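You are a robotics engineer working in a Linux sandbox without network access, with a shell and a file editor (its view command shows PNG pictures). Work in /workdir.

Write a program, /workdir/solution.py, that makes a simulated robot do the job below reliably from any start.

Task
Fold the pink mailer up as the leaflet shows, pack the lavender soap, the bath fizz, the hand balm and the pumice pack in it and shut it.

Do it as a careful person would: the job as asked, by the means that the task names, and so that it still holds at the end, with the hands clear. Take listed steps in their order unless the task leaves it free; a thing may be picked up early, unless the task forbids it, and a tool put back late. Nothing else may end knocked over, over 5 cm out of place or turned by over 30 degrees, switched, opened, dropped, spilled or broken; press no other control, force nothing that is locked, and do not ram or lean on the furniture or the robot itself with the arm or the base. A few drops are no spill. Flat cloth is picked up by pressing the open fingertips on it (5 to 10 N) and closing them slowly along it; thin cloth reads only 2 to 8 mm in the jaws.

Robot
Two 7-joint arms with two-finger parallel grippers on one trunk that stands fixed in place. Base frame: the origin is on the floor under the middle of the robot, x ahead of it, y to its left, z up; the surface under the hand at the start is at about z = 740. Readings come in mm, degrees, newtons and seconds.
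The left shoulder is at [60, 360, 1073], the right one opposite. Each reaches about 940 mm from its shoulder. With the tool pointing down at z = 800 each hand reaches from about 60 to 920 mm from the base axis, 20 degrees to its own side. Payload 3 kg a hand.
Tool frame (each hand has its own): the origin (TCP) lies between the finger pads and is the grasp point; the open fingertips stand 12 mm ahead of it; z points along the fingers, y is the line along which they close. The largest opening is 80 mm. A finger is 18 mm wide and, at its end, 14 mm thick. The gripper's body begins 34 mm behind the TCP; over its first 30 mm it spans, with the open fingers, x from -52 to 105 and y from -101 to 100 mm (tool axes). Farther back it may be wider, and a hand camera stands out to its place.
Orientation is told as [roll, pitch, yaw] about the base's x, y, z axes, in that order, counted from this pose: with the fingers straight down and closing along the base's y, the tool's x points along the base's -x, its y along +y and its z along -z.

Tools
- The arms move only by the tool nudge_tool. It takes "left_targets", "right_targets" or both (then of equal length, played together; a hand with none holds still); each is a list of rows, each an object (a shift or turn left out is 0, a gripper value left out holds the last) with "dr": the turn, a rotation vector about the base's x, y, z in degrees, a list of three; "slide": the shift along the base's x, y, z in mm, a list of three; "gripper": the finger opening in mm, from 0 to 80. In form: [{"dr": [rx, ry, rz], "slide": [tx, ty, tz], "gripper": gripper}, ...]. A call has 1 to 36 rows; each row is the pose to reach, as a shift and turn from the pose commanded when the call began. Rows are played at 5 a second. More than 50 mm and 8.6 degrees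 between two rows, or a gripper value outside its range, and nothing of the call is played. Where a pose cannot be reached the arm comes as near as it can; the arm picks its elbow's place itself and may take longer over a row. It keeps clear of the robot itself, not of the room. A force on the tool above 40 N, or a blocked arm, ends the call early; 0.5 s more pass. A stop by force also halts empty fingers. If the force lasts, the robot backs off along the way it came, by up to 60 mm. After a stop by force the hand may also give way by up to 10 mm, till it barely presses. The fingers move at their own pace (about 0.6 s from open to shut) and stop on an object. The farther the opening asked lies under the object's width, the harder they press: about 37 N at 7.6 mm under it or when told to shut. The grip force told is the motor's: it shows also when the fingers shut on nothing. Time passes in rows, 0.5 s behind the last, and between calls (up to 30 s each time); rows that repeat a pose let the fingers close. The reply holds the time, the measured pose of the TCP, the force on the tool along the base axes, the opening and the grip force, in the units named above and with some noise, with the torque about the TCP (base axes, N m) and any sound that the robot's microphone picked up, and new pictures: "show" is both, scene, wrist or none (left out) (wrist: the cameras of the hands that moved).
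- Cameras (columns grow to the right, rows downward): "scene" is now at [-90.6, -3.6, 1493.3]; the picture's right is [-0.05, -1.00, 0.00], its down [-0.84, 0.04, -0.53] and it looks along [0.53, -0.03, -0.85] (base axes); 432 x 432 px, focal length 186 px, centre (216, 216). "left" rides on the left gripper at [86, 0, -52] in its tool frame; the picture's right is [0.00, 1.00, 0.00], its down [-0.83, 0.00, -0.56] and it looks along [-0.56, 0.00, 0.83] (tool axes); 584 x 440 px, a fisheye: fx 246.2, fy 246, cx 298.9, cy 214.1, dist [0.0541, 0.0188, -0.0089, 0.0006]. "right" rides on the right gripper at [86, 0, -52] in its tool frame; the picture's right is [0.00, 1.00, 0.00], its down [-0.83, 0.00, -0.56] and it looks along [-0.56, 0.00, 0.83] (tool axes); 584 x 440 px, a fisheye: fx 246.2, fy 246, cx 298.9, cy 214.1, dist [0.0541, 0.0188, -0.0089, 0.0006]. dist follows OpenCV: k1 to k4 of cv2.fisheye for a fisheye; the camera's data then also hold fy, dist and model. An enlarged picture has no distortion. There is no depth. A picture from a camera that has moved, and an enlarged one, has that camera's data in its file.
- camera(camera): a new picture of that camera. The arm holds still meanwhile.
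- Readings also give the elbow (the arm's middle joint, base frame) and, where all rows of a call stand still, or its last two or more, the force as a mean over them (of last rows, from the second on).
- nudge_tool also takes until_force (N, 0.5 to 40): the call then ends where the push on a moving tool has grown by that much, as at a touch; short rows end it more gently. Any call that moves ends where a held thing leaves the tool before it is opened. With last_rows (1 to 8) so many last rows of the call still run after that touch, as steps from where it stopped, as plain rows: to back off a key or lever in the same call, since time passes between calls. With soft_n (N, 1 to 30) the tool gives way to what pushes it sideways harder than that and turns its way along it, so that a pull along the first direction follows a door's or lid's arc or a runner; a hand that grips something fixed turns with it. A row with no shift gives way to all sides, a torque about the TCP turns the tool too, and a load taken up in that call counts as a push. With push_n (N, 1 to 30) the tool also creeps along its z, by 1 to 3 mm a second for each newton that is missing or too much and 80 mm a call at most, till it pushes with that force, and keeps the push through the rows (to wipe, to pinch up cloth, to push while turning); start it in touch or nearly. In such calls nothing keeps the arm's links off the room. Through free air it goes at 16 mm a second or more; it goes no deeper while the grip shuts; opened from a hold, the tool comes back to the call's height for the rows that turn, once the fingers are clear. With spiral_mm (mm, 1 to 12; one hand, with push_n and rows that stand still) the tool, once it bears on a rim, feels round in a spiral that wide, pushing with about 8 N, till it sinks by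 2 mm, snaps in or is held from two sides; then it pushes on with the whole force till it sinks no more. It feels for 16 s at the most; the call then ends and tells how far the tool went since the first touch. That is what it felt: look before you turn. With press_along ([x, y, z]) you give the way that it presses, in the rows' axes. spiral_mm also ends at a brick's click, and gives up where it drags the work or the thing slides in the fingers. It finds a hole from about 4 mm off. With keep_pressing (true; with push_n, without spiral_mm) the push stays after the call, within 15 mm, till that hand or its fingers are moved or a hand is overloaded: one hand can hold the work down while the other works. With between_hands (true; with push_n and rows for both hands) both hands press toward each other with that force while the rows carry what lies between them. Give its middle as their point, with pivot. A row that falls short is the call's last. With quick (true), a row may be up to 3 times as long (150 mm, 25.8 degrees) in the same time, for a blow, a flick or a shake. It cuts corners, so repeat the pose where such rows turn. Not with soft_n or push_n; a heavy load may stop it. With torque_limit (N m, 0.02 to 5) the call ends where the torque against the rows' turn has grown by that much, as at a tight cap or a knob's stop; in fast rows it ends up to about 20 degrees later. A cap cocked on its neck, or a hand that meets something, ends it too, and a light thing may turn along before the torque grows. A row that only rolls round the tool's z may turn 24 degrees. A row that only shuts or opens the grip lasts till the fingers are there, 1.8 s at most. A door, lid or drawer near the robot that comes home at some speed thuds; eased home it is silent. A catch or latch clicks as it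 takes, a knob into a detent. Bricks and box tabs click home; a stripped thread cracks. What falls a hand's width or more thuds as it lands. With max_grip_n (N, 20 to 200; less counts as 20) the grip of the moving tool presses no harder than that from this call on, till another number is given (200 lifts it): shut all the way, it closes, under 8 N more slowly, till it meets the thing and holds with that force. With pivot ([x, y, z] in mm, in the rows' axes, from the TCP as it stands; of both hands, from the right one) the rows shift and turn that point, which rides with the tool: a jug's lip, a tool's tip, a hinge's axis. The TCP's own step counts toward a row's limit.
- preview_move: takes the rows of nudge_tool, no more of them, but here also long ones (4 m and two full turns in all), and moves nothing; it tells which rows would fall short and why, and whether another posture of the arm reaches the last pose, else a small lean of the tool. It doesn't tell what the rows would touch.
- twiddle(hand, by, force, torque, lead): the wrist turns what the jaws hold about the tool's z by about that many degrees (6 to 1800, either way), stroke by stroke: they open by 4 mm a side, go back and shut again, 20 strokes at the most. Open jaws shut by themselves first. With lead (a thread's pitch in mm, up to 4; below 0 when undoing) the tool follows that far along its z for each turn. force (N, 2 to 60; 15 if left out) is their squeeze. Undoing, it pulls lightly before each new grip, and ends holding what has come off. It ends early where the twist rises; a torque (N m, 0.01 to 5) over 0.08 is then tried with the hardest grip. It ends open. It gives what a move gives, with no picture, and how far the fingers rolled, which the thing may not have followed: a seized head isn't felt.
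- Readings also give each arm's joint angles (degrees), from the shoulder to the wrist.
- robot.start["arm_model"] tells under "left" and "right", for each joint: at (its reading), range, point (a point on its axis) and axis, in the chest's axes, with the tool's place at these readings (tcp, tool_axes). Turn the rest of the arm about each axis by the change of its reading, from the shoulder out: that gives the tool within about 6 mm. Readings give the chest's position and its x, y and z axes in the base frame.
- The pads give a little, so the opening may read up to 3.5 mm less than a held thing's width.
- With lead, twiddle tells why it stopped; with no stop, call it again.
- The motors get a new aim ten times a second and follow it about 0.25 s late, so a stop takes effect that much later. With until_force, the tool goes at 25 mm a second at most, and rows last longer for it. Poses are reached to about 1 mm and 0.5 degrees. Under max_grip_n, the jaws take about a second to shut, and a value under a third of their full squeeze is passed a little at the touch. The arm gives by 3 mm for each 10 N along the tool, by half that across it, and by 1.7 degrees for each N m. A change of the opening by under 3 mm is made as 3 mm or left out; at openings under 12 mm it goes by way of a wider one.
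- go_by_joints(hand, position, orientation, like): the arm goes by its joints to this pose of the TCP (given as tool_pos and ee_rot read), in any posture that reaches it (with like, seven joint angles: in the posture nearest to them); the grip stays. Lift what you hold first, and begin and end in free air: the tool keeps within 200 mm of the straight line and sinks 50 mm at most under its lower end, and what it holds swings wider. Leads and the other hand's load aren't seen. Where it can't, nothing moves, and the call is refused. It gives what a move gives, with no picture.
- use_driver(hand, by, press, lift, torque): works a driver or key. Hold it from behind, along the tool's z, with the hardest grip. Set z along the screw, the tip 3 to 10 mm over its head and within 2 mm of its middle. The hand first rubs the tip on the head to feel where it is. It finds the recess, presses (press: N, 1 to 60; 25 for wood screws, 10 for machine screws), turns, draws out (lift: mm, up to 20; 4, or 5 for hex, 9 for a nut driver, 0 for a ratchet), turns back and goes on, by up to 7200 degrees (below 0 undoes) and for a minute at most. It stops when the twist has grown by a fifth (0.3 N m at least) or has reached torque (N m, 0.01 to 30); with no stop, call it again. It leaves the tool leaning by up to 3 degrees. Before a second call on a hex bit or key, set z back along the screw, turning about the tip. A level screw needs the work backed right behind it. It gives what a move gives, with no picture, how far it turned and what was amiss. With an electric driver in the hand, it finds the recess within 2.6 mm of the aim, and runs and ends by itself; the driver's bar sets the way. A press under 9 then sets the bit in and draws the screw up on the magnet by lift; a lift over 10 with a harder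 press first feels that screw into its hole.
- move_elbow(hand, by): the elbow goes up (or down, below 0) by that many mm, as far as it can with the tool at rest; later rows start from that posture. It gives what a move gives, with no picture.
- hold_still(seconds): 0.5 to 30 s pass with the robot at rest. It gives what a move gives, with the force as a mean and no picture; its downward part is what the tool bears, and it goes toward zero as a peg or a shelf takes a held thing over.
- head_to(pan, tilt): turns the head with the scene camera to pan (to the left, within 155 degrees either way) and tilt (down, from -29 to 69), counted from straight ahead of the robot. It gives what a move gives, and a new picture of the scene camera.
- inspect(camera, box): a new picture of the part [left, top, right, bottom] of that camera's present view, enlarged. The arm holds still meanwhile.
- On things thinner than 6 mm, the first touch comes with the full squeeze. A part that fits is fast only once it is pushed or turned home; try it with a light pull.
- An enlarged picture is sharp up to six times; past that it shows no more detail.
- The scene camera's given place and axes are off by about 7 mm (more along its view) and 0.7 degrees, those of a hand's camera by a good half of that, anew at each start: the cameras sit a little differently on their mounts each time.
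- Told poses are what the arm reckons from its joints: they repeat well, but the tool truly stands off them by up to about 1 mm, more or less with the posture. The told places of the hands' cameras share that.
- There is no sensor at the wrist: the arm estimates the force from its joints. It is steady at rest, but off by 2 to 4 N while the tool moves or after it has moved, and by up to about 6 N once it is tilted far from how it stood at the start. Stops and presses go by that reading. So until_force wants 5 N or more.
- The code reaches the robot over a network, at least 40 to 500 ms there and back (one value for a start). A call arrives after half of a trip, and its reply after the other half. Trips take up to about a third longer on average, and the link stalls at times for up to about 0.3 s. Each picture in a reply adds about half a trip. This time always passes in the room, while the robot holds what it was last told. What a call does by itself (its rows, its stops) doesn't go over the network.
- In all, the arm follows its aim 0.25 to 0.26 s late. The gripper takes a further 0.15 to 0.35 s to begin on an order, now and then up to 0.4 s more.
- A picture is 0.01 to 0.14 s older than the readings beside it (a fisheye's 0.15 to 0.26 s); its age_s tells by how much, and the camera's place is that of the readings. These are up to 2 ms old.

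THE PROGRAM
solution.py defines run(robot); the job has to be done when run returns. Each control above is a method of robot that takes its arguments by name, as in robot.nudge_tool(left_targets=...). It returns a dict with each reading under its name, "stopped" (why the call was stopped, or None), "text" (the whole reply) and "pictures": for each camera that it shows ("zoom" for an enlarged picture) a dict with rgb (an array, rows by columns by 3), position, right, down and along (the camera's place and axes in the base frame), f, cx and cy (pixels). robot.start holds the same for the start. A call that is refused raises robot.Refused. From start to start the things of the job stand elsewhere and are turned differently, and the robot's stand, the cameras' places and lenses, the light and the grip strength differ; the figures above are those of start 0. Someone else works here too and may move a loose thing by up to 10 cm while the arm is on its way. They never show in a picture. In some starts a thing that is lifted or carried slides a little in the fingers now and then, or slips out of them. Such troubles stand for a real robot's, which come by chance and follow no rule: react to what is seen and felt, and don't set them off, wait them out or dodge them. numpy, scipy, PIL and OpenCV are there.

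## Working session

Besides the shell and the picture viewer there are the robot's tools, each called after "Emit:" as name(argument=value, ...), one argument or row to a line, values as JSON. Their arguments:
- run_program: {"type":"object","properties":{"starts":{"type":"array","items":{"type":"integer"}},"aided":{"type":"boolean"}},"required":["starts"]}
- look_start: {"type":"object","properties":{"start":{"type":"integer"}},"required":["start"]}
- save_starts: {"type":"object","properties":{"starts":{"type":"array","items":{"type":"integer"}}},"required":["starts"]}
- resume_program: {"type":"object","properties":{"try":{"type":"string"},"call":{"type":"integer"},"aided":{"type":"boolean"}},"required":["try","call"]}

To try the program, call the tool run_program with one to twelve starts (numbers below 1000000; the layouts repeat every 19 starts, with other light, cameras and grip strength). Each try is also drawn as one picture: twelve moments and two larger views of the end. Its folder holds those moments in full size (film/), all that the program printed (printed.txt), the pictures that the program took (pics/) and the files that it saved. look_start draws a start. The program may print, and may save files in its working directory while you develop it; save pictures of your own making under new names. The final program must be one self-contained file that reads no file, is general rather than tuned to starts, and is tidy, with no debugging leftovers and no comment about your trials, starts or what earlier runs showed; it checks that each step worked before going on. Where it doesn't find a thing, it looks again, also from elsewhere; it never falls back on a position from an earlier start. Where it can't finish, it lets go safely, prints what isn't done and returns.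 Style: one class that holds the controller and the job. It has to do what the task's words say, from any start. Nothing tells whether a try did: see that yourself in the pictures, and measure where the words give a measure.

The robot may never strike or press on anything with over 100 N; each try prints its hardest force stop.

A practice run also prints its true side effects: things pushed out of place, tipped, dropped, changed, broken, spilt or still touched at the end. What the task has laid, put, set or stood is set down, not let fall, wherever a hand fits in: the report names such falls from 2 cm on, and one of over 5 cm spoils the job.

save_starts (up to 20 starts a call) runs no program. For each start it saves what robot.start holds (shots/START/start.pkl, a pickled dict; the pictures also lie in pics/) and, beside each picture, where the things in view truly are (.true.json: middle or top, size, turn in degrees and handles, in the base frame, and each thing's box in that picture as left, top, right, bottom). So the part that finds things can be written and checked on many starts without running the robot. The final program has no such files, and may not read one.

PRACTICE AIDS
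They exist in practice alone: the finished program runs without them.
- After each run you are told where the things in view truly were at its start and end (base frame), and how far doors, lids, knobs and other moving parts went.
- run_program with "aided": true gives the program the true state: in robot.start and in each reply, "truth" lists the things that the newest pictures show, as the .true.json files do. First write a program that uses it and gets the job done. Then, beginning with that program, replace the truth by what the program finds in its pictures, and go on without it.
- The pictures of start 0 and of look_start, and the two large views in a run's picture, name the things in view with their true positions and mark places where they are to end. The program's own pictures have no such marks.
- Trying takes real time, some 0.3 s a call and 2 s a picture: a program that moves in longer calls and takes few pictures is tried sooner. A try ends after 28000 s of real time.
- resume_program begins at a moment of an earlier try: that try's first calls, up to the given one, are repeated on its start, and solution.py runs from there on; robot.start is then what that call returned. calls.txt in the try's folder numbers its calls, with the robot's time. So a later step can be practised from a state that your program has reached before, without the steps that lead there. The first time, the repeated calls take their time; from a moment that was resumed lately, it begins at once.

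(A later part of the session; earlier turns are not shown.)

```bash
cd /workdir; cat src/d_job.py
```

```text
    # The gifts

    def best_grip(self, name, quarters=range(4)):
        """Of the ways to take a gift, the clearest of the leaflet and the other gifts: merit, yaw, width."""
        x, y, yaw = self.gifts[name]
        side, grips = 1 if y > 0 else -1, []
        for quarter in quarters:
            angle, width = wrap(yaw + 90 * quarter + 50 * side) - 50 * side, GIFTS[name][1 - quarter % 2]
            M = on_table(x, y, angle)
            body = moved(M, [(-115, 0, 0), (55, 0, 0), *itertools.product((-28, 28), (-103, 103), (0,))])
            fingers = moved(M, list(itertools.product((-9, 9), (-width / 2 - 26, width / 2 + 26), (0,))))
            gaps = [(np.abs(moved(np.linalg.inv(on_table(*place)), fingers)[:, :2]) - np.divide(GIFTS[other][:2], 2))
                    .max(1).min() for other, place in self.gifts.items() if other != name]
            if -170 < angle * side < 72:
                clearance = min(self.room(body).min(), 15) + 3 * min([3, *gaps])
                strain = abs(angle + 20 * side) / 40 + max(300 - elbow_room(x, y, angle)[1], 0)
                grips.append((clearance - strain - 14 * (quarter % 2), angle, width))
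        return max(grips)

    def pick(self, name, quarters, offset=0):
        """Lifts a gift a little, held this far from its middle toward the camera; returns hand, yaw and width."""
        hand = 'left' if self.gifts[name][1] > 0 else 'right'
        _, yaw, width = self.best_grip(name, quarters)
        x, y, lie = self.gifts.pop(name)
        lean, _ = elbow_room(x, y, yaw)
        self.play({hand: [(upright(min(x, 600), y, 130, yaw, lean), min(width + 20, 80)), upright(x, y, 90, yaw, lean)]})
        found = self.spot([self.snap(hand)], name)
        need(found is not None and np.linalg.norm(found[:2] - (x, y)) < 25, f'the {name} is no longer there')
        twist = wrap(2 * (found[2] - lie)) / 2
        need(abs(twist) < 15, f'the {name} has been turned')
        yaw += twist
        taking = upright(*found[:2] - offset * np.array([cos(yaw), sin(yaw)]), 7 + abs(lean) / 15, yaw, lean)
        self.play({hand: [frame(25 * UP) @ taking]})
        need(not self.play({hand: [taking]}, step=5, until_force=10), 'the fingers met something')
        need(abs(self.grip(hand, 0, force=20) - width) < 5, f'the {name} is not between the fingers')
        self.picked_at[hand] = taking
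        self.rise(hand, 28)
        return hand, yaw, width

    def release(self, hand, by):
        del self.picked_at[hand]
        self.grip(hand, min(self.reply[hand + '_width'] + by, 80))

    def set_aside(self, name):
        """Moves a gift well to the side, where it lies lengthwise and within easy reach."""
        hand, yaw, width = self.pick(name, range(4))
        spots = [(x, 470 * SIDE[hand]) for x in (520, 615, 425, 710) if x > self.edge + 60]
        x, y = max(spots, key=lambda spot: min([92, *(np.linalg.norm(gift[:2] - spot) for gift in self.gifts.values())]))
        start, spin = self.picked_at[hand], (0 if width == GIFTS[name][1] else -90 * SIDE[hand]) - yaw
        a, b, _ = moved(start, (0, 0, 12))

        def carried(x, y, lift, spin):
            return frame((x - a, y - b, lift)) @ about((a, b, 0), UP, spin) @ start

        self.play({hand: [carried(min(a, x + 50), (b + y) / 2, 28, spin / 2),
                          *(carried(x, y, lift, spin) for lift in (28, 8, 0))]})
        self.release(hand, 18)
        self.rise(hand, 83)
        self.gifts[name] = np.array([x, y, 0.])

    def clear_table(self):
        """Gets the gifts out of the way of the card and the hands."""
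        self.find_gifts(*GIFTS)
        waiting = [name for name, (x, y, _) in self.gifts.items()
                   if x < 410 or abs(y) < 400 or abs(y - self.place[1]) < 320]
        while waiting:
            name = max(waiting, key=lambda name: min(self.best_grip(name)[0], 18))
            waiting.remove(name)
            self.set_aside(name)
        self.home()
        self.look(learn=True)

    def packed(self, name):
        """Whether the last look saw this gift inside the box."""
        inside = plane(np.arange(-85, 86, 3), np.arange(-45, 46, 3), GIFT_HEIGHT * (1 + SLOTS[name][1]))
        inside = moved(on_table(*self.place), inside)
        area = max(sample(self.coloured(view, name), project(view, inside)).sum() * 9 for view in self.views)
        return area > .25 * GIFTS[name][0] * GIFTS[name][1]

    def pack(self, name):
        if name not in self.gifts:
            if self.packed(name):
                return
            self.find_gifts(name)
        if elbow_room(*self.gifts[name])[0]:
            self.set_aside(name)
        hand, *_ = self.pick(name, (0, 2), offset=9)
        self.mirror(SIDE[hand])
        x, height = SLOTS[name][0] * self.sign, (16, 29)[SLOTS[name][1]]
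        self.move(hand, *map(pointing, [(-250, -25, 35), (-150, -22, 36), (-140, -20, 78), (x, -14, 78), (x, -5, height + 14)]))
        self.move(hand, pointing((x, -4, height)), step=5, until_force=8)
        self.release(hand, 7)
        self.move(hand, *map(pointing, [(x, -6, height + 15), (x, -20, 85), (-200, -25, 110)]))
        self.home(hand)
        self.look()
        need(self.packed(name), f'the {name} is not in the box')

    # The flat card

    def take_stock(self):
        self.home()
        self.scene = self.view('scene', self.robot.head_to(pan=0, tilt=52)['pictures']['scene'])
        self.survey()
        self.look(learn=True)
        self.stand(LOOKOUTS[1])
        self.glance(learn=True)
        self.home()

    def route(self):
        """The mirror sign and the places by which the card gets before the robot, its lid to one side."""
        rim = np.array([(sign * x, y, 0) for sign in (1, -1) for x, y in (
            (224, 9), (221, 47), (160, 150), (143, 92), (137, 188), (84, 245), (66, 263), (20, 263),
            (143, -92), (118, -106), (50, -109))])
        best = -np.inf
        for sign, nearer, dx, dy, early in itertools.product(
                (1, -1), (0, 20, 40, 55), (0, -30, -60, -90, 30), (0, -60, 60), (0, -.3, .3, -.5)):
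            spin = wrap(90 - 90 * sign - self.place[2])
            if abs(spin) > 125:
                continue
            goal = np.array([max(self.edge + 135, 455) - nearer, -70 * sign, self.place[2] + spin])
            middle = (self.place + goal) / 2 + (dx, dy, early * spin)
            path = np.r_[np.linspace(self.place, middle, 7), np.linspace(middle, goal, 7)[1:]]
            x, y, yaw = path[1:].T[..., None]
            xs, ys = x + cos(yaw) * rim[:, 0] - sin(yaw) * rim[:, 1], y + sin(yaw) * rim[:, 0] + cos(yaw) * rim[:, 1]
            clear = np.minimum(np.minimum(self.room(np.stack([xs, ys], -1)), xs - 160).min(1), 30)
            support = min((x - 45 * sin(yaw) - self.edge).min(), 80)
            detour = abs(dx) + abs(dy) + 100 * abs(early) + nearer
            merit = clear.min() + clear.mean() + .5 * support - .15 * abs(spin) - .03 * detour
            if merit > best:
                best, chosen = merit, (sign, path)
        return chosen

    def lay_out(self):
        """Slides the card round with a fingertip in each of the notches beside the lid."""
        sign, path = self.route()
        way = 1 if sin(path[[0, -1], 2].mean()) > 0 else -1
        floor = dict.fromkeys(SIDE, 0)

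        def notches(*stations):
            paths = {hand: [] for hand in SIDE}
            for hand, (place, height, gap) in itertools.product(SIDE, stations):
                M, end = on_table(*place), way * SIDE[hand]
                normals = np.array([[.502 * end, .865], [.839 * end, -.544]])
                tip = np.linalg.solve(normals, np.add((151.2, 30.3), gap) + np.abs(normals @ M[:2, :2].T) @ (9, 14))
                paths[hand].append((upright(*moved(M, (*tip, 0))[:2], floor[hand] + height), 0))
            return paths

        self.play(notches((path[0], 100, 8)))
        self.glance(learn=True)
        path += np.linspace(self.place - path[0], 0, len(path))
        self.play(notches((path[0], 30, 8), (path[0], 7, 8)))
        for hand in SIDE:
            floor[hand] = min(self.touch(hand), 1.8)
            self.rise(hand, 1.5)
        self.play(notches((path[0], 1.3, 8), (path[0], 1.3, 1.5)), step=3)
        self.play(notches(*((place, 1.3, 1.5) for place in path[1:])), step=11)
        self.play(notches((path[-1], 1.5, 5), (path[-1], 20, 8), (path[-1], 60, 8)))
        self.place = path[-1]
        self.home()
        self.look(learn=True)
        self.mirror(sign)
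        need((np.abs(self.place - path[-1]) < (25, 30, 8)).all(), 'the card did not follow the fingers')

    # The walls

    @staticmethod
    def pressing(y, z):
        """The wide open hand bearing on the card from the lid's side."""
        return about((-10, y, 0), UP, 6) @ leaning(-10, y, z, 26, -1, (0, 0, 12))

    @staticmethod
    def behind_front(angle, radius=47):
        y, z = -51.6 - radius * cos(angle) - HALF * sin(angle), HALF + radius * sin(angle) - HALF * cos(angle)
        return leaning(-28, y, z, 38)

    def prise_base(self):
        """Tips the base up by the card's front edge, with a fingertip that starts on the table."""
        def flank(y, z, tilt):
            return pointing((-28, y, z), (0, sin(tilt), -cos(tilt)), -X_AXIS, (0, 14, 12))

        def edge(angle, out=0):
            radius = np.interp(angle, (0, 25, 58), (156, 153, 143)) + out
            height = radius * sin(angle)
            return flank(51.6 - radius * cos(angle), floor + height, min(1.8 * height, 20 + .45 * height, 52))

        hand = self.worker
        self.move(hand, flank(-140, 90, 3), flank(-118, 8, 0))
        floor = min(self.touch(hand), 1.8) - .1
        self.rise(hand, 1.5)
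        self.move(hand, flank(-114, floor + 1, 0), flank(-113, floor, 0), edge(0), edge(0), step=4)
        self.move(hand, *map(edge, np.r_[0:5.1:.5, 6:28.1:1.5, 31:59:3]), step=8)
        self.move(hand, *(edge(angle, .4 * (58 - angle)) for angle in range(53, 22, -5)), flank(-150, 70, 30))
        self.slip(5)

    def get_under_front(self):
        """Creases the back hinge by tipping the base up, and lays the base down again with a finger under the front wall."""
        def beneath(angle):
            return leaning(-28, 51.6 - 134 * cos(angle), 134 * sin(angle), min(55, 25 + .9 * angle))

        holder, worker = self.holder, self.worker
        self.together({holder: [(self.pressing(170, 185), 80)], worker: [(leaning(-28, -130, 170, 10), 0)]})
        self.glance(learn=not self.folds)
        front, back = self.folds.get('front', 0), self.folds.get('back', 0)
        self.expect('base', 0)
        self.expect('front', 45, 50)
        self.expect('back', 50, 45)
        self.other_shapes = [{'base': (angle, 4), 'back': (angle, 4)} for angle in range(8, 41, 5)]
        self.move(holder, self.pressing(66, 170), self.pressing(70, 14))
        self.touch(holder)
        self.rise(holder, -7)
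        if back < 12 and front < 20:
            self.prise_base()
        self.move(worker, leaning(-28, -150, 70, 20), leaning(-28, -130, 27, 35), leaning(-28, -82, 27, 35))
        if front < 50:
            self.move(worker, *map(beneath, [*range(15, 56, 5), *range(50, 19, -5)]))
        self.move(holder, self.pressing(70, 14), self.pressing(70, 50), self.pressing(3, 60), step=10)
        self.slip(3)
        self.together({holder: [self.pressing(4, 20), self.pressing(5, 1.5)],
                       worker: [self.behind_front(50, 44), self.behind_front(45, 44)]}, step=4, retries=0)
        self.slip(-2)

    def pin_front(self):
        """Folds the front wall far over, and pins the card to the table by it."""
        self.move(self.worker, *map(self.behind_front, [*range(45, 136, 10), 139]), step=5, retries=0)
        self.rise(self.worker, -22, step=2, until_force=14)
        need(self.tip_height(self.worker) > 18, 'the front wall did not come up')
        self.rise(self.worker, -8, step=3)
        self.move(self.holder, self.pressing(14, 20), self.pressing(60, 100))
        self.elbow_up(self.holder)
        self.slip(2)

    def raise_back(self):
        """Lifts the lid from beneath, and folds the back wall far over.

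        The hand lies low until its body has passed the tuck's edge, which would buckle the lid.
        """
        def finger(y, z, tilt):
            return leaning(-15, y, z, tilt, -1)

        def behind(angle):
            radius, tilt = np.interp(angle, (85, 131), (49, 53)), np.interp(angle, (85, 131), (38, 36))
            y, z = 51.6 + radius * cos(angle) + HALF * sin(angle), HALF + radius * sin(angle) - HALF * cos(angle)
            return finger(y, z, tilt)

        hand = self.holder
        self.move(hand, finger(200, 130, 26), (finger(300, 138, 28), 0), finger(295, 44, 28), finger(243, 39, 30))
        self.move(hand, finger(222, 96, 50), finger(190, 142, 56), finger(156, 170, 60), finger(120, 185, 62),
                  finger(88, 192, 64), step=15)
        self.move(hand, finger(80, 140, 64), finger(73, 94, 62), finger(77, 58, 42), behind(85), step=15)
        self.move(hand, *map(behind, (92, 100, 108, 116, 122, 127, 131)))
        self.rise(hand, -22, step=2, until_force=14)
        self.rise(hand, -12, step=3)
        self.wait(5)
        self.move(hand, *map(behind, range(130, 69, -10)), finger(130, 70, 45), finger(220, 120, 30))

    def raise_walls(self):
        if self.folds.get('back', 0) < 50:
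            self.get_under_front()
            self.pin_front()
            self.raise_back()
            self.expect('lid', -5, 15)
            self.move(self.worker, *map(self.behind_front, range(140, 69, -10)),
                      leaning(-28, -110, 100, 20), leaning(90, -130, 140, 0))
            self.elbow_up(self.worker)
            self.slip(15)
            self.home()
            self.look()
        need(self.folds['front'] > 70 and self.folds['back'] > 50, 'the walls do not stand')

    def take_front(self):
        if self.held != 'front wall':
            angle = min(self.folds['front'], 87)
            self.move(self.holder, (frame(-25 * Y_AXIS) @ on_front(250, angle, -110), 34),
                      frame(-15 * Y_AXIS) @ on_front(125, angle), on_front(70, angle), on_front(27, angle))
            self.pinch(self.holder, 'front wall')

    def free_front(self):
        self.grip(self.holder, 36)
        self.held = None
        self.move(self.holder, on_front(115))

    def turn_round(self):
        """Carries the mailer by its front wall to the middle of the table, its lid away from the robot."""
        behind, spin = self.room([(680, y) for y in (-110, 0, 110)]).min(), wrap(-90 - self.place[2])
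        goal = np.array([min(max(470, self.edge + 90), 470 + behind), 0, self.place[2] + spin])
        self.stand(LOOKOUTS[2], [self.worker])
        self.take_front()
        stations = [(self.place, 47), (self.place + .7 * spin * UP, 47), (goal, 47), (goal, 34), (goal, 26)]
        self.play({self.holder: [on_table(*place) @ self.mirrored(on_front(height)) for place, height in stations]})
        self.place = goal
        self.expect('front', 88, 6)
        self.expect('back', self.folds['back'], 10)
        self.home(self.worker)
        self.glance()
        need((np.abs(self.place - goal) < (15, 15, 8)).all(), 'the mailer did not come along')

    # The sides

    def check_ear(self, name):
        self.glance()
        need(self.folds[name] > 60 or self.seen(name) < .4, f'the {name[:-1]} has sprung back')
        self.expect(name, 85, 6)

    def fold_front_ear(self):
        hand = self.worker
        if not self.held:
            self.take_front()
            self.glance()
        self.expect('front ear' + self.end, 60, 50)
        self.move(hand, (one_finger(131, -80, 150), 80), one_finger(131, -80, 22))
        self.move(hand, *ear_sweep(-1, 22, 0, [*((angle, 36) for angle in range(0, 106, 15)),
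                                               (120, 30), (135, 26), (150, 28), (160, 35), (166, 43)]), step=12)
        self.move(hand, *ear_sweep(-1, 22, 0, [(angle, 38) for angle in range(155, 70, -20)]),
                  one_finger(135, -25, 22), one_finger(150, -25, 100), step=25)
        self.check_ear('front ear' + self.end)

    def fold_back_ear(self, steady):
        """Hooks the ear out from under the wing with the hand lying low, then folds it far over."""
        def low(x, y, z, gap):
            return pointing((x, y - gap / 2, z), (-cos(30), 0, -sin(30)), UP), gap

        hand = self.worker
        steady()
        self.expect('back ear' + self.end, 60, 50)
        self.move(hand, low(200, 62, 70, 80), low(190, 62, 26, 80), low(130, 62, 26, 80))
        self.move(hand, low(128, 42, 26, 80), low(120, 25, 26, 60), low(106, 19, 26, 44), low(92, 18, 26, 40), step=12)
        self.move(hand, low(135, 18, 26, 40), low(190, 18, 70, 40), one_finger(150, 10, 120, 10))
        self.move(hand, (one_finger(146, 18, 90, 20), 80), one_finger(146, 22, 26, 20))
        self.move(hand, *ear_sweep(1, 26, 20, [(55, 34), (75, 33), (90, 32), (105, 31), (120, 31), (135, 32), (150, 34)]), step=12)
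        self.wait(3)
        self.move(hand, *ear_sweep(1, 26, 20, [(angle, 33) for angle in (130, 110, 90, 72)]),
                  one_finger(135, 18, 26, 20), one_finger(150, 10, 100, 20), step=25)
        self.check_ear('back ear' + self.end)

    def take_lid(self):
        back, lid = self.folds['back'], self.folds['lid']
        self.move(self.holder, (on_front(190, x=-150), 56), *(on_lid(back, lid, out) for out in (70, 15, 0)))
        self.pinch(self.holder, 'lid')

    def steady_lid(self):
        """Holds the lid, and the back wall with it, upright."""
        if self.held == 'front wall':
            self.free_front()
            self.glance()
        if not self.held:
            self.take_lid()
            self.move(self.holder, on_lid(90, 5), on_lid(90, 5), on_lid(90, 5, down=3), on_lid(90, -4, down=3), step=15)
            self.expect('back', 90, 6)
            self.expect('lid', -3, 6)
            self.glance()

    def free_lid(self):
        self.move(self.holder, on_lid(90, -1))
        self.grip(self.holder, 56)
        self.held = None
        self.move(self.holder, on_lid(90, -1, 70))
        self.elbow_up(self.holder)
        self.move(self.holder, on_front(195, x=-190))

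    def lift_side(self, pivot, tip):
        """Tips the mailer about its far end, so that a finger gets under the side flap, and raises that."""
        holder, worker, held = self.holder, self.worker, self.local(self.aim[self.holder])

        def tipped(angle):
            return frame(.4 * angle * UP) @ about((-pivot, 0, 0), Y_AXIS, -angle) @ held

        self.together({holder: [tipped(tip)] * 2, worker: [at_side(250, 120, 45), at_side(240, 54, 45)]})
        self.move(worker, at_side(196, 54, 45))
        self.together({holder: [tipped(10), tipped(5), held],
                       worker: [at_side(196, 57, 45), at_side(190, 62, 45), at_side(178, 66, 42)]}, step=15)
        self.move(worker, at_side(149, 88, 25), at_side(116, 97, 8), at_side(100, 96, 0, 26), at_side(82, 92, 0, 50), step=14)
        self.move(worker, at_side(55, 76, 0, 50), at_side(55, 46, 0, 50, 0), step=14)

    def raise_side(self, pivot, tip):
        """Gets the side's outer wall upright, with the inner one rolled over it and both between the fingers."""
        end = self.end
        curled = self.folds.get('top' + end, 0) + self.folds.get('inner' + end, 0) > 70
        self.other_shapes = [{'outer' + end: (outer, 25), 'top' + end: (top, 6), 'inner' + end: (inner, 25),
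                              'front': (84, 6), 'back': (82, 10), 'lid': (-2, 8)}
                             for outer, top, inner in ((50, 50, 65), (45, 20, 25), (20, 0, 0))]
        for name in ('front ear', 'back ear', 'outer', 'top', 'inner'):
            self.expect(name + end, 90)
        if not curled:
            return self.lift_side(pivot, tip)
        self.move(self.worker, at_side(130, 160, 25, 80, 0), at_side(88, 130, 25, 80, 0), at_side(88, 76, 25, 80, 0))
        self.move(self.worker, at_side(68, 70, 25, 66, 0), at_side(58, 62, 25, 52, 0), at_side(55, 46, 0, 50, 0), step=8)

    def latch_side(self):
        """Rolls the inner wall down, pinches it to the outer one and presses till its tab clicks home.

        A tight pinch guides the tab well but hinders the press, so several are tried.
        """
        def astride(x, z, gap=0):
            return pointing((x, -10, z)), gap

        hand, self.clicks = self.worker, 0
        self.move(hand, at_side(62, 31, 0, 40, 0), at_side(74, 22, 0, 27, 0), step=7)
        self.move(hand, astride(93, 15, 26), astride(93, 15.5, 10), astride(94, 16.5), *[astride(95, 17.5)] * 2,
                  step=3, max_grip_n=200)
        for gap, depth in ((9.7, 8), (0, 7), (9.2, 6), (10.3, 6), (0, 5), (11, 6)):
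            if gap:
                self.move(hand, *[astride(95, 17.5, 14)] * 2, *[astride(95, 17.5, gap)] * 3)
            self.move(hand, astride(95, 17.5, gap), *[astride(95, depth, gap)] * 3, step=2.5, max_grip_n=20)
            self.move(hand, *[astride(95, depth, 16)] * 3)
            self.move(hand, *[astride(95, 9, 16)] * 2, step=2.5)
            if self.clicks and self.tip_height(hand) < 15.8:
                break
            self.move(hand, astride(95, 17, 16), astride(95, 17), *[astride(95, 18)] * 3, step=4, max_grip_n=200)
        self.move(hand, astride(95, 17, 30), astride(95, 25, 30), astride(95, 75, 30), pointing((100, -25, 110)))

    def check_side(self):
        """A side that isn't latched springs open."""
        self.expect('front', 88.5)
        self.expect('back', 90)
        self.expect('lid', -2, 8)
        self.home()
        self.look()
        need(self.latched(), 'the side has sprung open')

    def latched(self):
        return self.folds.get('outer' + self.end, 0) > 78

    def first_side(self):
        if not self.latched():
            self.steady_lid()
            self.raise_side(143, 15)
            self.move(self.holder, on_lid(90, 4), on_lid(90, 4, down=2))
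            self.latch_side()
            self.free_lid()
            self.check_side()
        self.mirror(-self.sign)

    def second_side(self):
        if not self.latched():
            self.take_front()
            self.raise_side(100, 17)
            self.latch_side()
            self.free_front()
            self.check_side()

    # The lid

    def squeeze_wing(self, opening):
        """Sweeps a wing round with the rear finger, and squeezes it against the lid."""
        hand, squeezing = self.worker, about((86.9, 51.6, 0), UP, 4) @ on_wing(58, 51.6)
        self.expect('wing' + self.end, 65, 60)
        self.move(hand, (on_wing(200, 107.6, 150), 44), on_wing(150, 107.6), on_wing(115, 107.6))
        self.move(hand, on_wing(115, 59.6), on_wing(104, 49.6), on_wing(88, 48.6), on_wing(58, 48.6), step=14)
        self.move(hand, (on_wing(58, 48.6), 24), (squeezing, opening), squeezing, squeezing)

    def free_wing(self):
        self.move(self.worker, (on_wing(58, 48.6), 44), *(on_wing(x, 46.6) for x in (60, 80, 104)),
                  on_wing(150, 46.6, 130), on_wing(190, 46.6, 190))

    def bend_tuck(self):
        def finger(x, y, z):
            return pointing((x, y, z), (sin(20), 0, -cos(20)), -X_AXIS)

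        def behind(angle):
            y, z = 51.6 - 47 * sin(angle) + HALF * cos(angle), 160.5 + 47 * cos(angle) + HALF * sin(angle)
            return finger(25, y + 14 * np.clip(5 * cos(angle), -1, 1), z)

        hand = self.holder
        self.move(hand, (finger(-150, 50, 250), 0), finger(25, 86, 245), finger(25, 80, 207))
        self.move(hand, *map(behind, [*range(0, 106, 15), 112]), step=15)
        self.move(hand, *map(behind, (95, 75, 55)), finger(10, 25, 240), finger(-120, 25, 250))

    def fold_flaps(self):
        """Creases the wings and the tuck; the first wing, kept in the grip, steadies the lid meanwhile."""
        self.mirror(1)
        self.expect('tuck', 55)
        self.take_lid()
        self.move(self.holder, on_lid(90, 0))
        self.squeeze_wing(0)
        self.free_lid()
        self.mirror(-1)
        self.squeeze_wing(8)
        self.wait(2)
        self.free_wing()
        self.mirror(1)
        self.bend_tuck()
        self.free_wing()
        self.home()
        self.look()
        need(min(self.folds['wing+'], self.folds['wing-']) > 80, 'a wing has sprung back')
        for angle in range(0, 31, 3):
            need(np.count_nonzero(self.sharpness('tuck', angle) > .35) < 45, 'the tuck has sprung back')

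    def tuck_in(self):
        """Leads the lid down with one finger and curls the tuck in with the other; the second hand backs the box."""
        def curling(lid, tuck, tilt, gap, radius=30, lift=0):
            slope = lid + tuck
            y = 51.6 - 99.7 * sin(lid) - radius * sin(slope) + HALF * cos(slope)
            z = 59.2 + 99.7 * cos(lid) + radius * cos(slope) + HALF * sin(slope) + lift
            z += 14 * cos(slope) / sin(slope) if slope < 90 + tilt else 0
            return pointing((-30, y, z), (0, sin(tilt), -cos(tilt)), -X_AXIS, (0, -gap / 2, 12)), gap

        def backing(y, z=48, x=10, tilt=38):
            return leaning(x, y, z, tilt, -1, (-9, 0, 12)), 80

        hand, backer = self.holder, self.worker
        self.expect('wing+', 100)
        self.expect('wing-', 100)
        self.expect('lid', 45, 50)
        self.expect('tuck', 65, 30)
        self.together({hand: [curling(-3, 54, 0, 60, 20, 50), curling(-3, 54, 0, 60, 20, 10)],
                       backer: [backing(70, 200, 260, 10), backing(75, 110, 230)]})
        self.move(hand, curling(-3, 54, 0, 60, 20), curling(5, 66, 0, 60, 24), curling(13, 76, 0, 60, 28), step=8)
        self.move(hand, curling(22, 85, 0, 56), curling(30, 92, 0, 50), step=8)
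        self.move(hand, curling(38, 96, 8, 42), step=8)
        self.move(backer, backing(75, 52, 150), backing(70, 50), backing(58), backing(51), step=25)
        self.move(hand, curling(45, 104, 10, 40), curling(51, 115, 12, 38, 32), step=5)
        self.move(hand, curling(58, 115, 19, 38, 32), curling(62, 113, 23, 38, 32), step=5)
        self.move(hand, curling(68, 107, 29, 40, 29), step=5)
        self.move(backer, backing(70, 50), backing(85, 70, 200), step=25)

    def shut(self):
        def on_top(lid, tilt, down=0):
            y, z = 51.6 - 76 * sin(lid) + HALF * cos(lid), 59.2 + 76 * cos(lid) + HALF * sin(lid) - down
            return pointing((-30, y, z), (0, sin(tilt), -cos(tilt)), -X_AXIS, (0, 29, 12)), 58

        self.mirror(1)
        hand = self.holder
        if self.folds['lid'] < 66:
            need(self.folds['lid'] < 20, 'the tuck is outside the box')
            self.tuck_in()
        else:
            self.move(hand, on_top(68, 28, -80))
        self.move(hand, on_top(68, 28), on_top(68, 28), on_top(74, 20), on_top(81, 10), on_top(87, 0), step=6, until_force=25)
        self.move(hand, on_top(90, 0, 8), step=2, until_force=20)
        self.wait(3)
        pressed_to = self.tip_height(hand)
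        self.rise(hand, 60, step=10)
        self.home()
        self.expect('lid', 70, 25)
        self.expect('tuck', 88)
        self.look()
        need(pressed_to < 60.5 and self.folds['lid'] > 78, 'the lid is not down')

    # The whole job

    def insist(self, what, step):
        """Tries a step a few times. Each step starts and ends with the mailer freshly seen."""
        for attempt in range(4):
            try:
                if attempt and self.place.any():
                    self.look()
                step()
                return True
            except (RuntimeError, self.robot.Refused) as trouble:
                print(f'Could not {what}: {trouble}')
                self.let_go()
        return False

    def steps_of_job(self):
        return [('find the mailer', self.take_stock),
                ('put the gifts aside', self.clear_table),
                ('lay the card out', self.lay_out),
                ('raise the front and back walls', self.raise_walls),
                ('turn the mailer round', self.turn_round),
                ('fold in the first front ear', self.fold_front_ear),
                ('fold in the first back ear', partial(self.fold_back_ear, self.steady_lid)),
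                ('fold up the first side', self.first_side),
                ('fold in the second front ear', self.fold_front_ear),
                ('fold in the second back ear', partial(self.fold_back_ear, self.take_front)),
                ('fold up the second side', self.second_side),
                *((f'pack the {name}', partial(self.pack, name)) for name in GIFTS),
                ('crease the wings and the tuck', self.fold_flaps),
                ('shut the lid', self.shut)]

    def run(self):
        steps = self.steps_of_job()
        while steps and self.insist(*steps[0]):
            del steps[0]
        print('Not done: ' + '; '.join(what for what, _ in steps) if steps else 'The mailer is folded, packed and shut.')


def run(robot):
    MailerPacker(robot).run()
```

```bash
cd /workdir; cat src/c_see.py; cat src/z_dev.py; cat mk.sh
```

```text
    # Seeing

    def view(self, camera, picture):
        """A picture with its colours taken against the table's, and a map of how pink each pixel is."""
        view = dict(picture, camera=camera, error=self.mounts[camera],
                    axes=np.array([picture[k] for k in ('right', 'down', 'along')]))
        view['colour'] = chroma(cv2.GaussianBlur(picture['rgb'], (0, 0), .6))
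        if camera not in self.beige:
            table = sample(view['colour'], project(view, plane(np.arange(430, 650, 4), np.arange(-520, 520, 4))), 9)
            table = table[table[..., 2] < 9]
            table = table[table[:, 1] < np.percentile(table[:, 1], 20) + .06]
            self.beige[camera] = np.median(table, 0)
        view['colour'] -= self.beige[camera]
        red, blue = view['colour'][..., 0], view['colour'][..., 1]
        view['pink'] = np.clip(red / .17, 0, 1) * np.clip((blue + .12) / .08, 0, 1) * np.clip((.5 - blue) / .1, 0, 1)
        return view

    def snap(self, camera):
        return self.view(camera, self.robot.camera(camera=camera)['pictures'][camera])

    def zoom(self, points, margin=9):
        """The scene camera's enlarged view of these points."""
        pixels, size = project(self.scene, points), len(self.scene['rgb'])
        half = min(np.ptp(pixels, axis=0).max() / 2 + margin, size / 2)
        centre = np.clip((pixels.min(0) + pixels.max(0)) / 2, half, size - half)
        box = [int(v) for v in (*(centre - half), *(centre + half))]
        return self.view('scene', self.robot.inspect(camera='scene', box=box)['pictures']['zoom'])

    def edges(self, view, frames, which=slice(None)):
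        """The card's edges that this view should show as a step from pink to something else."""
        eye, M = eye_of(view), frames[EDGE_PANEL[which]]
        points = np.einsum('nij,nj->ni', M[:, :3, :3], EDGE_POINT[which]) + M[:, :3, 3]
        way, face = np.einsum('nij,nj->ni', M[:, :3, :3], EDGE_WAY[which]), M[:, :3, 2]
        out, sight = np.cross(way, face), unit(eye - points)
        facing, edge_on = (face * sight).sum(1), (out * sight).sum(1)
        points = points + HALF * np.sign(facing)[:, None] * face
        across = unit(np.cross(way, sight)) * np.sign(facing)[:, None]
        hidden, beyond = first_hit(frames, eye, np.r_[points, points + 5 * across]).reshape(2, -1)
        cut_face = EDGE_CUT[which] & (edge_on > .3) & (beyond > -3)
        points += HALF * (~EDGE_CUT[which])[:, None] * out
        pixels = project(view, points)
        slope = np.stack([project(view, points + axis) - pixels for axis in np.eye(3)], -1)
        along = unit(np.einsum('nij,nj->ni', slope, way))
        normal = along[:, ::-1] * [1, -1]
        size = (np.einsum('nij,nj->ni', slope, across) * normal).sum(1)
        normal *= np.sign(size)[:, None]
        pixels += view['error'][6] * normal
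        centre = (view['cx'], view['cy'])
        framed = (pixels > 4).all(1) & (pixels < np.array(view['pink'].shape[::-1]) - 5).all(1)
        if view['camera'] != 'scene':
            framed &= (np.linalg.norm(pixels - centre, axis=1) < 285) & (pixels[:, 1] < 370)
        keep = framed & (hidden > -2) & (np.abs(facing) > .2) & (cut_face | np.isinf(beyond))
        return dict(panel=EDGE_PANEL[which][keep], points=points[keep], pixels=pixels[keep], along=along[keep],
                    normal=normal[keep], size=np.abs(size[keep]), rate=np.einsum('ni,nij->nj', normal, slope)[keep])

    def steps(self, view, edges, reach):
        """How sharply the pink ends at each whole pixel within reach across each edge."""
        offsets = (np.arange(-reach - 2, reach + 3)[:, None, None] * edges['normal'][:, None, None]
                   + np.array([-2, 0, 2])[:, None] * edges['along'][:, None, None])
        if not len(offsets):
            return np.zeros((0, 2 * reach + 1))
        pink = sample(view['pink'], edges['pixels'][:, None, None] + offsets, np.nan).mean(2)
        return np.nan_to_num(np.clip(pink[:, 1:-3] - pink[:, 3:-1] + .3 * (pink[:, :-4] - pink[:, 4:]), 0, None))

    def place_rates(self, edges):
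        """Pixels that each edge moves across itself for a unit of the mailer's x, y and yaw."""
        arm = edges['points'][:, :2] - self.place[:2]
        rate = edges['rate']
        return np.c_[rate[:, :2], np.radians(rate[:, 1] * arm[:, 0] - rate[:, 0] * arm[:, 1])]

    def hunt(self, view):
        """Finds the mailer anywhere on the table by its pink outline in the scene camera."""
        xs, ys, eye = np.arange(60, 1000, 4.), np.arange(-640, 640, 4.), eye_of(view)
        pink = np.nan_to_num(sample(view['pink'], project(view, plane(xs, ys)), np.nan), nan=.4) - .4
        best = -np.inf
        for yaw in range(-180, 180, 4):
            shadow = np.zeros((241, 241), np.uint8)
            for M, (_, outline, _) in zip(unfold((*self.place[:2], yaw), self.folds), PANELS.values()):
                corners = moved(M, outline) - eye
                corners = eye[:2] + corners[:, :2] * (TABLE - eye[2]) / corners[:, 2:] - self.place[:2]
                cv2.fillConvexPoly(shadow, np.round(corners[:, ::-1] / 4 + 120).astype(np.int32), 1)
            score = cv2.filter2D(pink, -1, shadow.astype(np.float32), borderType=cv2.BORDER_CONSTANT)
            if score.max() > best:
                row, column = np.unravel_index(score.argmax(), score.shape)
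                best, found = score.max(), np.array([xs[row], ys[column], yaw])
        self.place = found

    def slide(self, reach):
        """Shifts and turns the mailer's place, within reach, to where its surer edges fit best."""
        frames = unfold(self.place, self.folds)
        unsure = [k for name, doubt in self.doubt.items() if doubt > 8 for k in carried_by(name)]
        span = np.linspace(-1, 1, 15)
        grid = np.stack(np.meshgrid(span, span, span / 3), -1).reshape(-1, 3) * reach
        score = -.01 * np.linalg.norm(grid * [1, 1, 3], axis=1)
        for view in self.views:
            edges = self.edges(view, frames, ~np.isin(EDGE_PANEL, unsure))
            pixels = int(3 * reach) + 4
            steps = maximum_filter1d(np.minimum(self.steps(view, edges, pixels), .8), int(reach / 8) * 2 + 3)
            steps = cv2.blur(steps, (3, 1)) if len(steps) else steps
            index = np.round(self.place_rates(edges) @ grid.T + pixels).astype(int)
            score += np.take_along_axis(steps, np.clip(index, 0, 2 * pixels), 1).sum(0)
        self.place = self.place + grid[score.argmax()]

    def sharpness(self, name, angle):
        """How sharply the last pictures show each edge that a hinge carries, were it at this angle."""
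        frames, which = unfold(self.place, {**self.folds, name: angle}), np.isin(EDGE_PANEL, carried_by(name))
        return np.concatenate([self.steps(view, self.edges(view, frames, which), 2).max(1) for view in self.views])

    def swing(self, name, doubt):
        """Turns one hinge, within the doubt, to where the edges that it carries fit best."""
        angles = self.folds.get(name, 0) + np.linspace(-doubt, doubt, int(doubt / 2) * 2 + 1)
        self.folds[name] = max(angles, key=lambda angle: (np.minimum(self.sharpness(name, angle), .8) - .15).sum())

    def refine(self, learn):
        """Least squares on the place, the doubtful hinges and, with learn, the cameras' mounts."""
        names, count = list(self.doubt), 3 + len(self.doubt)
        prior = np.zeros((count + 21, count + 21))
        prior[:count, :count] = np.diag(1 / np.r_[30, 30, 10, list(self.doubt.values())] ** 2)
        prior[count:, count:] = self.trust if learn else np.eye(21) * 1e8
        change = np.zeros(count + 21)
        for reach in (12, 12, 8, 5, 3, 3, 3) if learn else (5, 4, 3, 3):
            frames, normal, pull, hits = unfold(self.place, self.folds), prior.copy(), -prior @ change, []
            for view in self.views:
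                edges = self.edges(view, frames)
                steps, offsets = self.steps(view, edges, reach + 1), np.arange(-reach, reach + 1)
                peak = (steps[:, 1:-1] * np.exp(-.5 * (offsets / reach) ** 2)).argmax(1)
                before, top, after = (steps[np.arange(len(peak)), peak + k] for k in range(3))
                gap = offsets[peak] + np.clip((after - before) / np.maximum(4 * top - 2 * (before + after), 1e-3), -.5, .5)
                rates = np.zeros((len(gap), count + 21))
                rates[:, :3] = self.place_rates(edges)
                for k, name in enumerate(names):
                    a, b = moved(frames[NAMES.index(name)], PANELS[name][1][:2])
                    speed = np.radians(np.cross(unit(b - a), edges['points'] - a))
                    rates[:, 3 + k] = (speed * edges['rate']).sum(1) * np.isin(edges['panel'], carried_by(name))
                first, ray = count + 7 * list(self.mounts).index(view['camera']), edges['points'] - eye_of(view)
                rates[:, first:first + 3] = -edges['rate'] @ view['axes'].T
                rates[:, first + 3:first + 6] = np.cross(ray, edges['rate']) @ view['axes'].T / 1000
                rates[:, first + 6] = 1
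                spread = np.hypot(.6, .7 * edges['size'])
                weight = (top > .35) / (1 + (gap / (spread * max(reach / 3, 1))) ** 2) ** 2 / spread ** 2
                mount = rates[:, first:first + 7] * WOBBLE[view['camera']]
                weighted = np.c_[rates, gap] * weight[:, None]
                weighted -= (mount * weight[:, None]) @ np.linalg.solve(np.eye(7) + mount.T @ (mount * weight[:, None]), mount.T @ weighted)
                normal += rates.T @ weighted[:, :-1]
                pull += rates.T @ weighted[:, -1]
                hits.append(np.c_[edges['panel'], (top > .35) & (np.abs(gap) < 1.7 * spread)])
            step = np.linalg.solve(normal, pull)
            change += step
            self.place = self.place + step[:3]
            self.folds.update({name: self.folds.get(name, 0) + step[3 + k] for k, name in enumerate(names)})
            for error, delta in zip(self.mounts.values(), step[count:].reshape(3, 7)):
                error += delta
        if learn:
            self.trust = np.linalg.inv(np.linalg.inv(normal)[count:, count:])
        self.hits = np.concatenate(hits)

    def belief(self):
        return self.place, dict(self.folds), dict(self.doubt), self.trust, np.array(list(self.mounts.values()))

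    def adopt(self, place, folds, doubt, trust, errors):
        self.place, self.folds, self.doubt, self.trust = place, dict(folds), dict(doubt), trust
        for error, value in zip(self.mounts.values(), errors):
            error[:] = value

    def fit(self, reach, least, learn):
        """Fits the card to fresh pictures, in the shape expected or in one that a mishap may have left.

        If too few of its edges show, all stays as it was.
        """
        corners = [moved(M, outline) for M, (_, outline, _) in zip(unfold(self.place, self.folds), PANELS.values())]
        self.views = [self.zoom(np.concatenate(corners))] + [self.snap(hand) for hand in SIDE]
        before, fits = self.belief(), []
        for shape in [{}] + self.other_shapes:
            for name, angle_and_doubt in shape.items():
                self.expect(name, *angle_and_doubt)
            self.slide(reach)
            for name, doubt in self.doubt.items():
                if doubt > 4:
                    self.swing(name, doubt)
            self.refine(learn)
            fits.append((self.seen(), self.hits, self.belief()))
            self.adopt(*before)
            if fits[0][0] > .66:
                break
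        share, self.hits, found = max(fits, key=lambda fit: fit[0])
        if share > least:
            self.adopt(*found)
            self.doubt, self.other_shapes = {name: min(doubt, 6) for name, doubt in self.doubt.items()}, []
        return share > least

    def seen(self, *names):
        """The share of these panels' expected edges (of all, with no name) that the last fit found."""
        hits = self.hits[np.isin(self.hits[:, 0], [NAMES.index(name) for name in names or NAMES]), 1]
        return hits.sum() / (len(hits) + 4)

    def expect(self, name, angle, doubt=0):
        """Notes where a hinge should now stand, and by how much the next look may correct that."""
        self.folds[name] = angle
        doubts = {**self.doubt, name: doubt}
        self.doubt = {name: doubts[name] for name in NAMES if doubts.get(name)}

    def look(self, learn=False):
        """With the hands at home: finds the mailer near where it was, else anywhere, else from elsewhere."""
        least = .55 if learn else .48
        if self.place.any() and self.fit(28, least, learn):
            return
        for lookout in LOOKOUTS:
            self.stand(lookout)
            self.hunt(self.snap('scene'))
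            if self.fit(20, least, learn):
                return self.home()
        raise RuntimeError('the mailer is not to be seen')

    def glance(self, learn=False):
        """With the hands at work, and hiding part of it: corrects the mailer's place a little."""
        need(self.fit(14, .5 if learn else .25, learn), 'the mailer is not where it should be')

    def coloured(self, view, name):
        """Which pixels have this gift's colour."""
        _, _, hue, strength = GIFTS[name]
        along, across = np.moveaxis(view['colour'][..., :2] @ turn(UP, hue)[:2, :2], -1, 0)
        mask = ((along > strength) & (np.abs(across) < .4 * along)).astype(np.uint8)
        return cv2.morphologyEx(cv2.morphologyEx(mask, cv2.MORPH_CLOSE, np.ones((3, 3))), cv2.MORPH_OPEN, np.ones((2, 2)))

    def spot(self, views, name):
        """A gift's x, y and yaw on the table, from the view in which it best has its size; else None."""
        length, width = GIFTS[name][:2]
        found = []
        for view in views:
            mask, eye = self.coloured(view, name), eye_of(view)
            for blob in sorted(cv2.findContours(mask, cv2.RETR_EXTERNAL, cv2.CHAIN_APPROX_NONE)[0], key=len)[-4:]:
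                pixels = blob[:, 0].astype(float)
                rays = rays_of(view, pixels)
                whole = (pixels > 1).all() and (pixels < np.array(mask.shape[::-1]) - 2).all()
                if not whole or len(blob) < 20 or rays[:, 2].max() > -.15:
                    continue
                foot, top = (cv2.convexHull((eye + rays * (z - eye[2]) / rays[:, 2:])[:, :2].astype(np.float32))
                             for z in (TABLE, TABLE + GIFT_HEIGHT))
                area, both = cv2.intersectConvexConvex(foot, top)
                if area > .5 * length * width:
                    (x, y), (a, b), yaw = cv2.minAreaRect(both)
                    found.append((max(abs(max(a, b) - length), abs(min(a, b) - width)), x, y, yaw + 90 * (a < b)))
        return np.array(min(found)[1:]) if found and min(found)[0] < 12 else None

    def find_gifts(self, *names):
        for lookout in LOOKOUTS:
            self.stand(lookout)
            views = [self.zoom(plane((380, 800), (40 * side, 540 * side)).reshape(-1, 3)) for side in SIDE.values()]
            views += [self.snap(hand) for hand in SIDE]
            for name in set(names) - set(self.gifts):
                found = self.spot(views, name)
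                if found is not None:
                    self.gifts[name] = found
            if set(names) <= set(self.gifts):
                return self.home() if lookout != LOOKOUTS[0] else None
        raise RuntimeError(' and '.join(sorted(set(names) - set(self.gifts))) + ' not found')

    def survey(self):
        """Finds the table's near edge and the line on which the leaflet stands."""
        xs, ys = np.arange(150, 1050, 4.), np.arange(-600, 600, 4.)
        red, blue, light = np.moveaxis(sample(self.scene['colour'], project(self.scene, plane(xs, ys)), 9), -1, 0)
        table = (np.hypot(red, blue) < .09) & (light > -.45)
        white = (red < .06) & (blue > .07) & (blue < .35) & (light > -.25)
        self.edge = xs[np.argmax(np.convolve(table[:, 50:-50].mean(1) > .3, np.ones(8), 'valid') == 8)]
        likely, best = np.outer((xs > self.edge + 330) & (xs < self.edge + 680), np.abs(ys) < 250), -np.inf
        for angle in range(-30, 31, 2):
            M = cv2.getRotationMatrix2D((150, 160), angle, 1)
            paper, wood, there = (cv2.blur(cv2.warpAffine(mask.astype(np.float32), M, mask.shape[::-1]), size)
                                  for mask, size in ((white, (101, 5)), (table, (101, 5)), (likely, (1, 1))))
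            score = paper[5:] * (wood[:-5] + .5 - paper[:-5]) * there[5:]
            if score.max() > best:
                best, (row, column) = score.max(), np.unravel_index(score.argmax(), score.shape)
                ends = cv2.invertAffineTransform(M) @ [[column - 54, column + 54], [row + 2.5] * 2, [1, 1]]
                self.leaflet = np.c_[xs[0] + 4 * ends[1], ys[0] + 4 * ends[0]]

    def room(self, points):
        """How far these points stay clear of the leaflet."""
        a, b = self.leaflet
        way, offset = unit(b - a), np.asarray(points)[..., :2] - a
        ahead, along = offset @ (-way[1], way[0]), offset @ way
        aside = np.maximum(-along, along - np.linalg.norm(b - a))
        return np.where((ahead > 0) & (aside > 0), np.hypot(ahead, aside), np.maximum(ahead, aside))


# ---- development only ----
import pickle, sys, base64, time
TN={'front wall':'front','back wall':'back','lid':'lid','tuck flap':'tuck'}
for a_,b_ in (('left','-'),('right','+')):
    TN.update({a_+' outer wall':'outer'+b_,a_+' wall top':'top'+b_,a_+' inner wall':'inner'+b_,a_+' front ear':'front ear'+b_,a_+' back ear':'back ear'+b_,a_+' lid wing':'wing'+b_})
SHORT={'base':'B'}|{n:(''.join(w[0] for w in n.split())+n[-1] if ' ' in n else n[:2]+n[-1] if n[-1] in '+-' else n[:2]) for n in NAMES[1:]}
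def true_state(t):
    folds={TN[k]:v['now'] for k,v in t.items() if k in TN}; m=t.get('pink mailer')
    if m is None: return None,folds
    c=np.array(m['centre'][:2],float); yaws=[]
    for n,a in (('front wall',0),('back wall',0),('lid',0),('left outer wall',90),('right outer wall',90)):
        if n in t: ax=t[n]['axis']; yaws.append((np.degrees(np.arctan2(ax[1],ax[0]))+a-m['yaw']+90)%180-90)
    yaw=m['yaw']+(np.clip(np.mean(yaws),-.5,.5) if yaws else 0); R=turn(UP,yaw)[:2,:2]; cs=[c]
    for n,p in {'back wall':(0,51.6),'front wall':(0,-51.6),'left outer wall':(-98.3,0),'right outer wall':(98.3,0)}.items():
        if n in t: cs.append(t[n]['pivot'][:2]-R@p)
    return np.array([*np.mean(cs,0),yaw]),folds
def ints(v): return '['+' '.join('%.0f'%x for x in v)+']'
class Proxy:
    def __init__(s,robot): s.r=robot; s.start=robot.start; s.Refused=robot.Refused; s.calls=0; s.truth={}; s.pics=[]; s.t=0; s.notes=[]
    def __getattr__(s,n):
        def call(**k):
            s.calls+=1; r=getattr(s.r,n)(**k); t={x['name'].replace('pink mailer ',''):x for x in r.get('truth',[])}
            if n in('camera','inspect','head_to'): s.truth.update(t); s.pics+=[(k.get('camera','scene'),p) for p in r['pictures'].values()]
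            else: s.truth=t; s.pics=[]; s.t=r.get('time',s.t)
            if n=='move_elbow': log('  elbow',k['hand'],ints(r[k['hand']+'_joint angles']),r['stopped'],[l for l in r['text'].split('\n') if not l.startswith(('time','left_','right_','chest','head pan','left joints allow','right joints allow','stops so far'))])
            if n=='go_by_joints': log('  tidied',k['hand'],ints(r[k['hand']+'_joint angles']))
            return r
        return call
LOG=open('log.txt','w',buffering=1)
def log(*a): print(*a,file=LOG)
def both(*a): log(*a); sys.stdout.write(' '.join(map(str,a))+'\n')
def packed_pics(pics): return [(c,dict(p,rgb=cv2.imencode('.png',p['rgb'])[1])) for c,p in pics]
STATE=('mounts','trust','beige','gifts','place','folds','doubt','other_shapes','sign','held','edge','leaflet')
HELP=False; RESUME=None
class Dev(MailerPacker):
    n=0
    def where(s):
        f=sys._getframe(2)
        while f.f_code.co_name in('send','play','together','move','rise','grip','pinch','stand','fit','look','glance','touch','release','<lambda>'): f=f.f_back
        return '%s:%d'%(f.f_code.co_name,f.f_lineno)
    def state(s): return pickle.loads(pickle.dumps({k:getattr(s,k) for k in STATE if hasattr(s,k)}))
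    def send(s,rows,options):
        try: return super().send(rows,options)
        finally:
            tp,tf=true_state(s.robot.truth); R=turn(UP,s.place[2]); out='%3d t%.0f %s'%(s.robot.calls,s.robot.t,s.where())
            for h in rows:
                tip=moved(s.local(s.pose(h)),(0,0,12)); out+=' %s[%.0f %.0f %.1f] F%s w%.1f'%(h[0].upper(),*tip,ints(R.T@s.reply[h+'_wrist_force']*[s.sign,1,1]),s.reply[h+'_width'])
                q=s.reply[h+'_joint angles']
                if abs(q[2])>70: out+=' q3=%.0f'%q[2]
            if tp is not None:
                m=s.robot.truth['pink mailer']; out+=' box'+ints([*(R.T[:2,:2]@(tp-s.place)[:2]*[s.sign,1]),m['centre'][2]-741,wrap(tp[2]-s.place[2])*s.sign])
            out+=' '+' '.join('%s%.0f'%(SHORT[k]+'=',v) for k,v in tf.items() if abs(v)>2.5 and not(abs(v-90)<2.5 and k[-1] in'+-' and 'wing' not in k))
            note=[l for l in s.reply['text'].split('\n') if not l.startswith(('time','left_','right_','chest','head pan','left joints allow','right joints allow','stops so far'))]
            note=' | '.join(note); log(out,'TOUCH' if 'as was asked' in note else ('NOTE '+note[:260] if note else ''))
            if note and 'as was asked' not in note and note!='heard: click': log('    q',ints(s.reply['left_joint angles']),ints(s.reply['right_joint angles']))
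    def fit(s,reach,least,learn):
        prior=s.state(); s.robot.pics=[]; t0=time.process_time(); ok=super().fit(reach,least,learn); tp,tf=true_state(s.robot.truth); s.n+=1; w=s.where()
        pickle.dump(dict(prior=prior,args=(reach,least,learn),truth=s.robot.truth,pics=packed_pics(s.robot.pics),where=w),open('f%02d_%s.pkl'%(s.n,w.split(':')[0]),'wb'))
        out='# f%02d %s ok=%d seen %.2f n%d cpu%.1f at%s'%(s.n,w,ok,s.seen(),len(s.hits),time.process_time()-t0,ints(s.place)); bad=not ok
        if tp is not None:
            e=s.place-tp; e[2]=wrap(e[2]); out+=' err[%.1f %.1f %.1f]'%tuple(e); bad|=(np.abs(e)>((9,9,3) if learn else (5,5,3))).any()
        out+=' '+' '.join('%s=%.0f/%s(%.1f)'%(SHORT[k],s.folds[k],'%.0f'%tf[k] if k in tf else '?',s.seen(k)) for k in prior['doubt'])
        wrong=[k for k in prior['doubt'] if k in tf and abs(tf[k]-s.folds[k])>12 and 'ear' not in k]
        if HELP and tp is not None and (bad or wrong) and (ok or s.place.any()) and np.linalg.norm((tp-prior['place'])[:2])<reach*1.5:
            s.place=s.place-e; s.folds.update({k:tf[k] for k in prior['doubt'] if k in tf}); s.doubt={k:min(d,6) for k,d in s.doubt.items()}; ok=True; both(out,'HELPED')
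        else: log(out)
        return ok
    def spot(s,views,name):
        g=super().spot(views,name); t=s.robot.truth.get(name)
        log('  spot',name,None if g is None else ints(g),'' if t is None else 'true'+ints([*t['centre'],t['yaw'],t.get('tilt',0)]))
        return g
    def packed(s,name):
        ok=super().packed(name); t=s.robot.truth.get(name); tp,_=true_state(s.robot.truth)
        log('  packed',name,ok,'' if t is None or tp is None else ints([*moved(np.linalg.inv(on_table(*tp)),t['centre']),(t['yaw']-tp[2])%180-90,t.get('tilt',0)])); return ok
    def survey(s):
        super().survey(); log('edge',s.edge,'leaflet',ints(s.leaflet.ravel()))
    def route(s):
        r=super().route(); log('route',r[0],ints(r[1][0]),ints(r[1][6]),ints(r[1][-1])); return r
    def insist(s,what,step):
        k=[w for w,_ in MailerPacker.steps_of_job(s)].index(what); pickle.dump(dict(s.state(),step=k,call=s.robot.calls),open('s%02d.pkl'%k,'wb'))
        log('== %d %s call %d t=%.0f'%(k,what,s.robot.calls,s.robot.t))
        def logged():
            try: step()
            except Exception as e: log('!! FAILED',what,repr(e)); raise
        return super().insist(what,logged)
    def steps_of_job(s):
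        steps=super().steps_of_job()
        if RESUME:
            st=pickle.loads(base64.b64decode(RESUME)); s.__dict__.update({k:st[k] for k in STATE if k in st}); s.mirror(s.sign); s.scene=s.snap('scene'); steps=steps[st['step']:]
        return steps[:LAST] if not RESUME else steps
LAST=99
def run(robot):
    p=Proxy(robot); Dev(p).run(); log('== end call %d t=%.0f'%(p.calls,p.t)); print('t=%.0f'%p.t)
# sh mk.sh [final]
cat src/a_head.py src/b_move.py src/c_see.py src/d_job.py > solution.py
[ "$1" = final ] || cat src/z_dev.py >> solution.py
```

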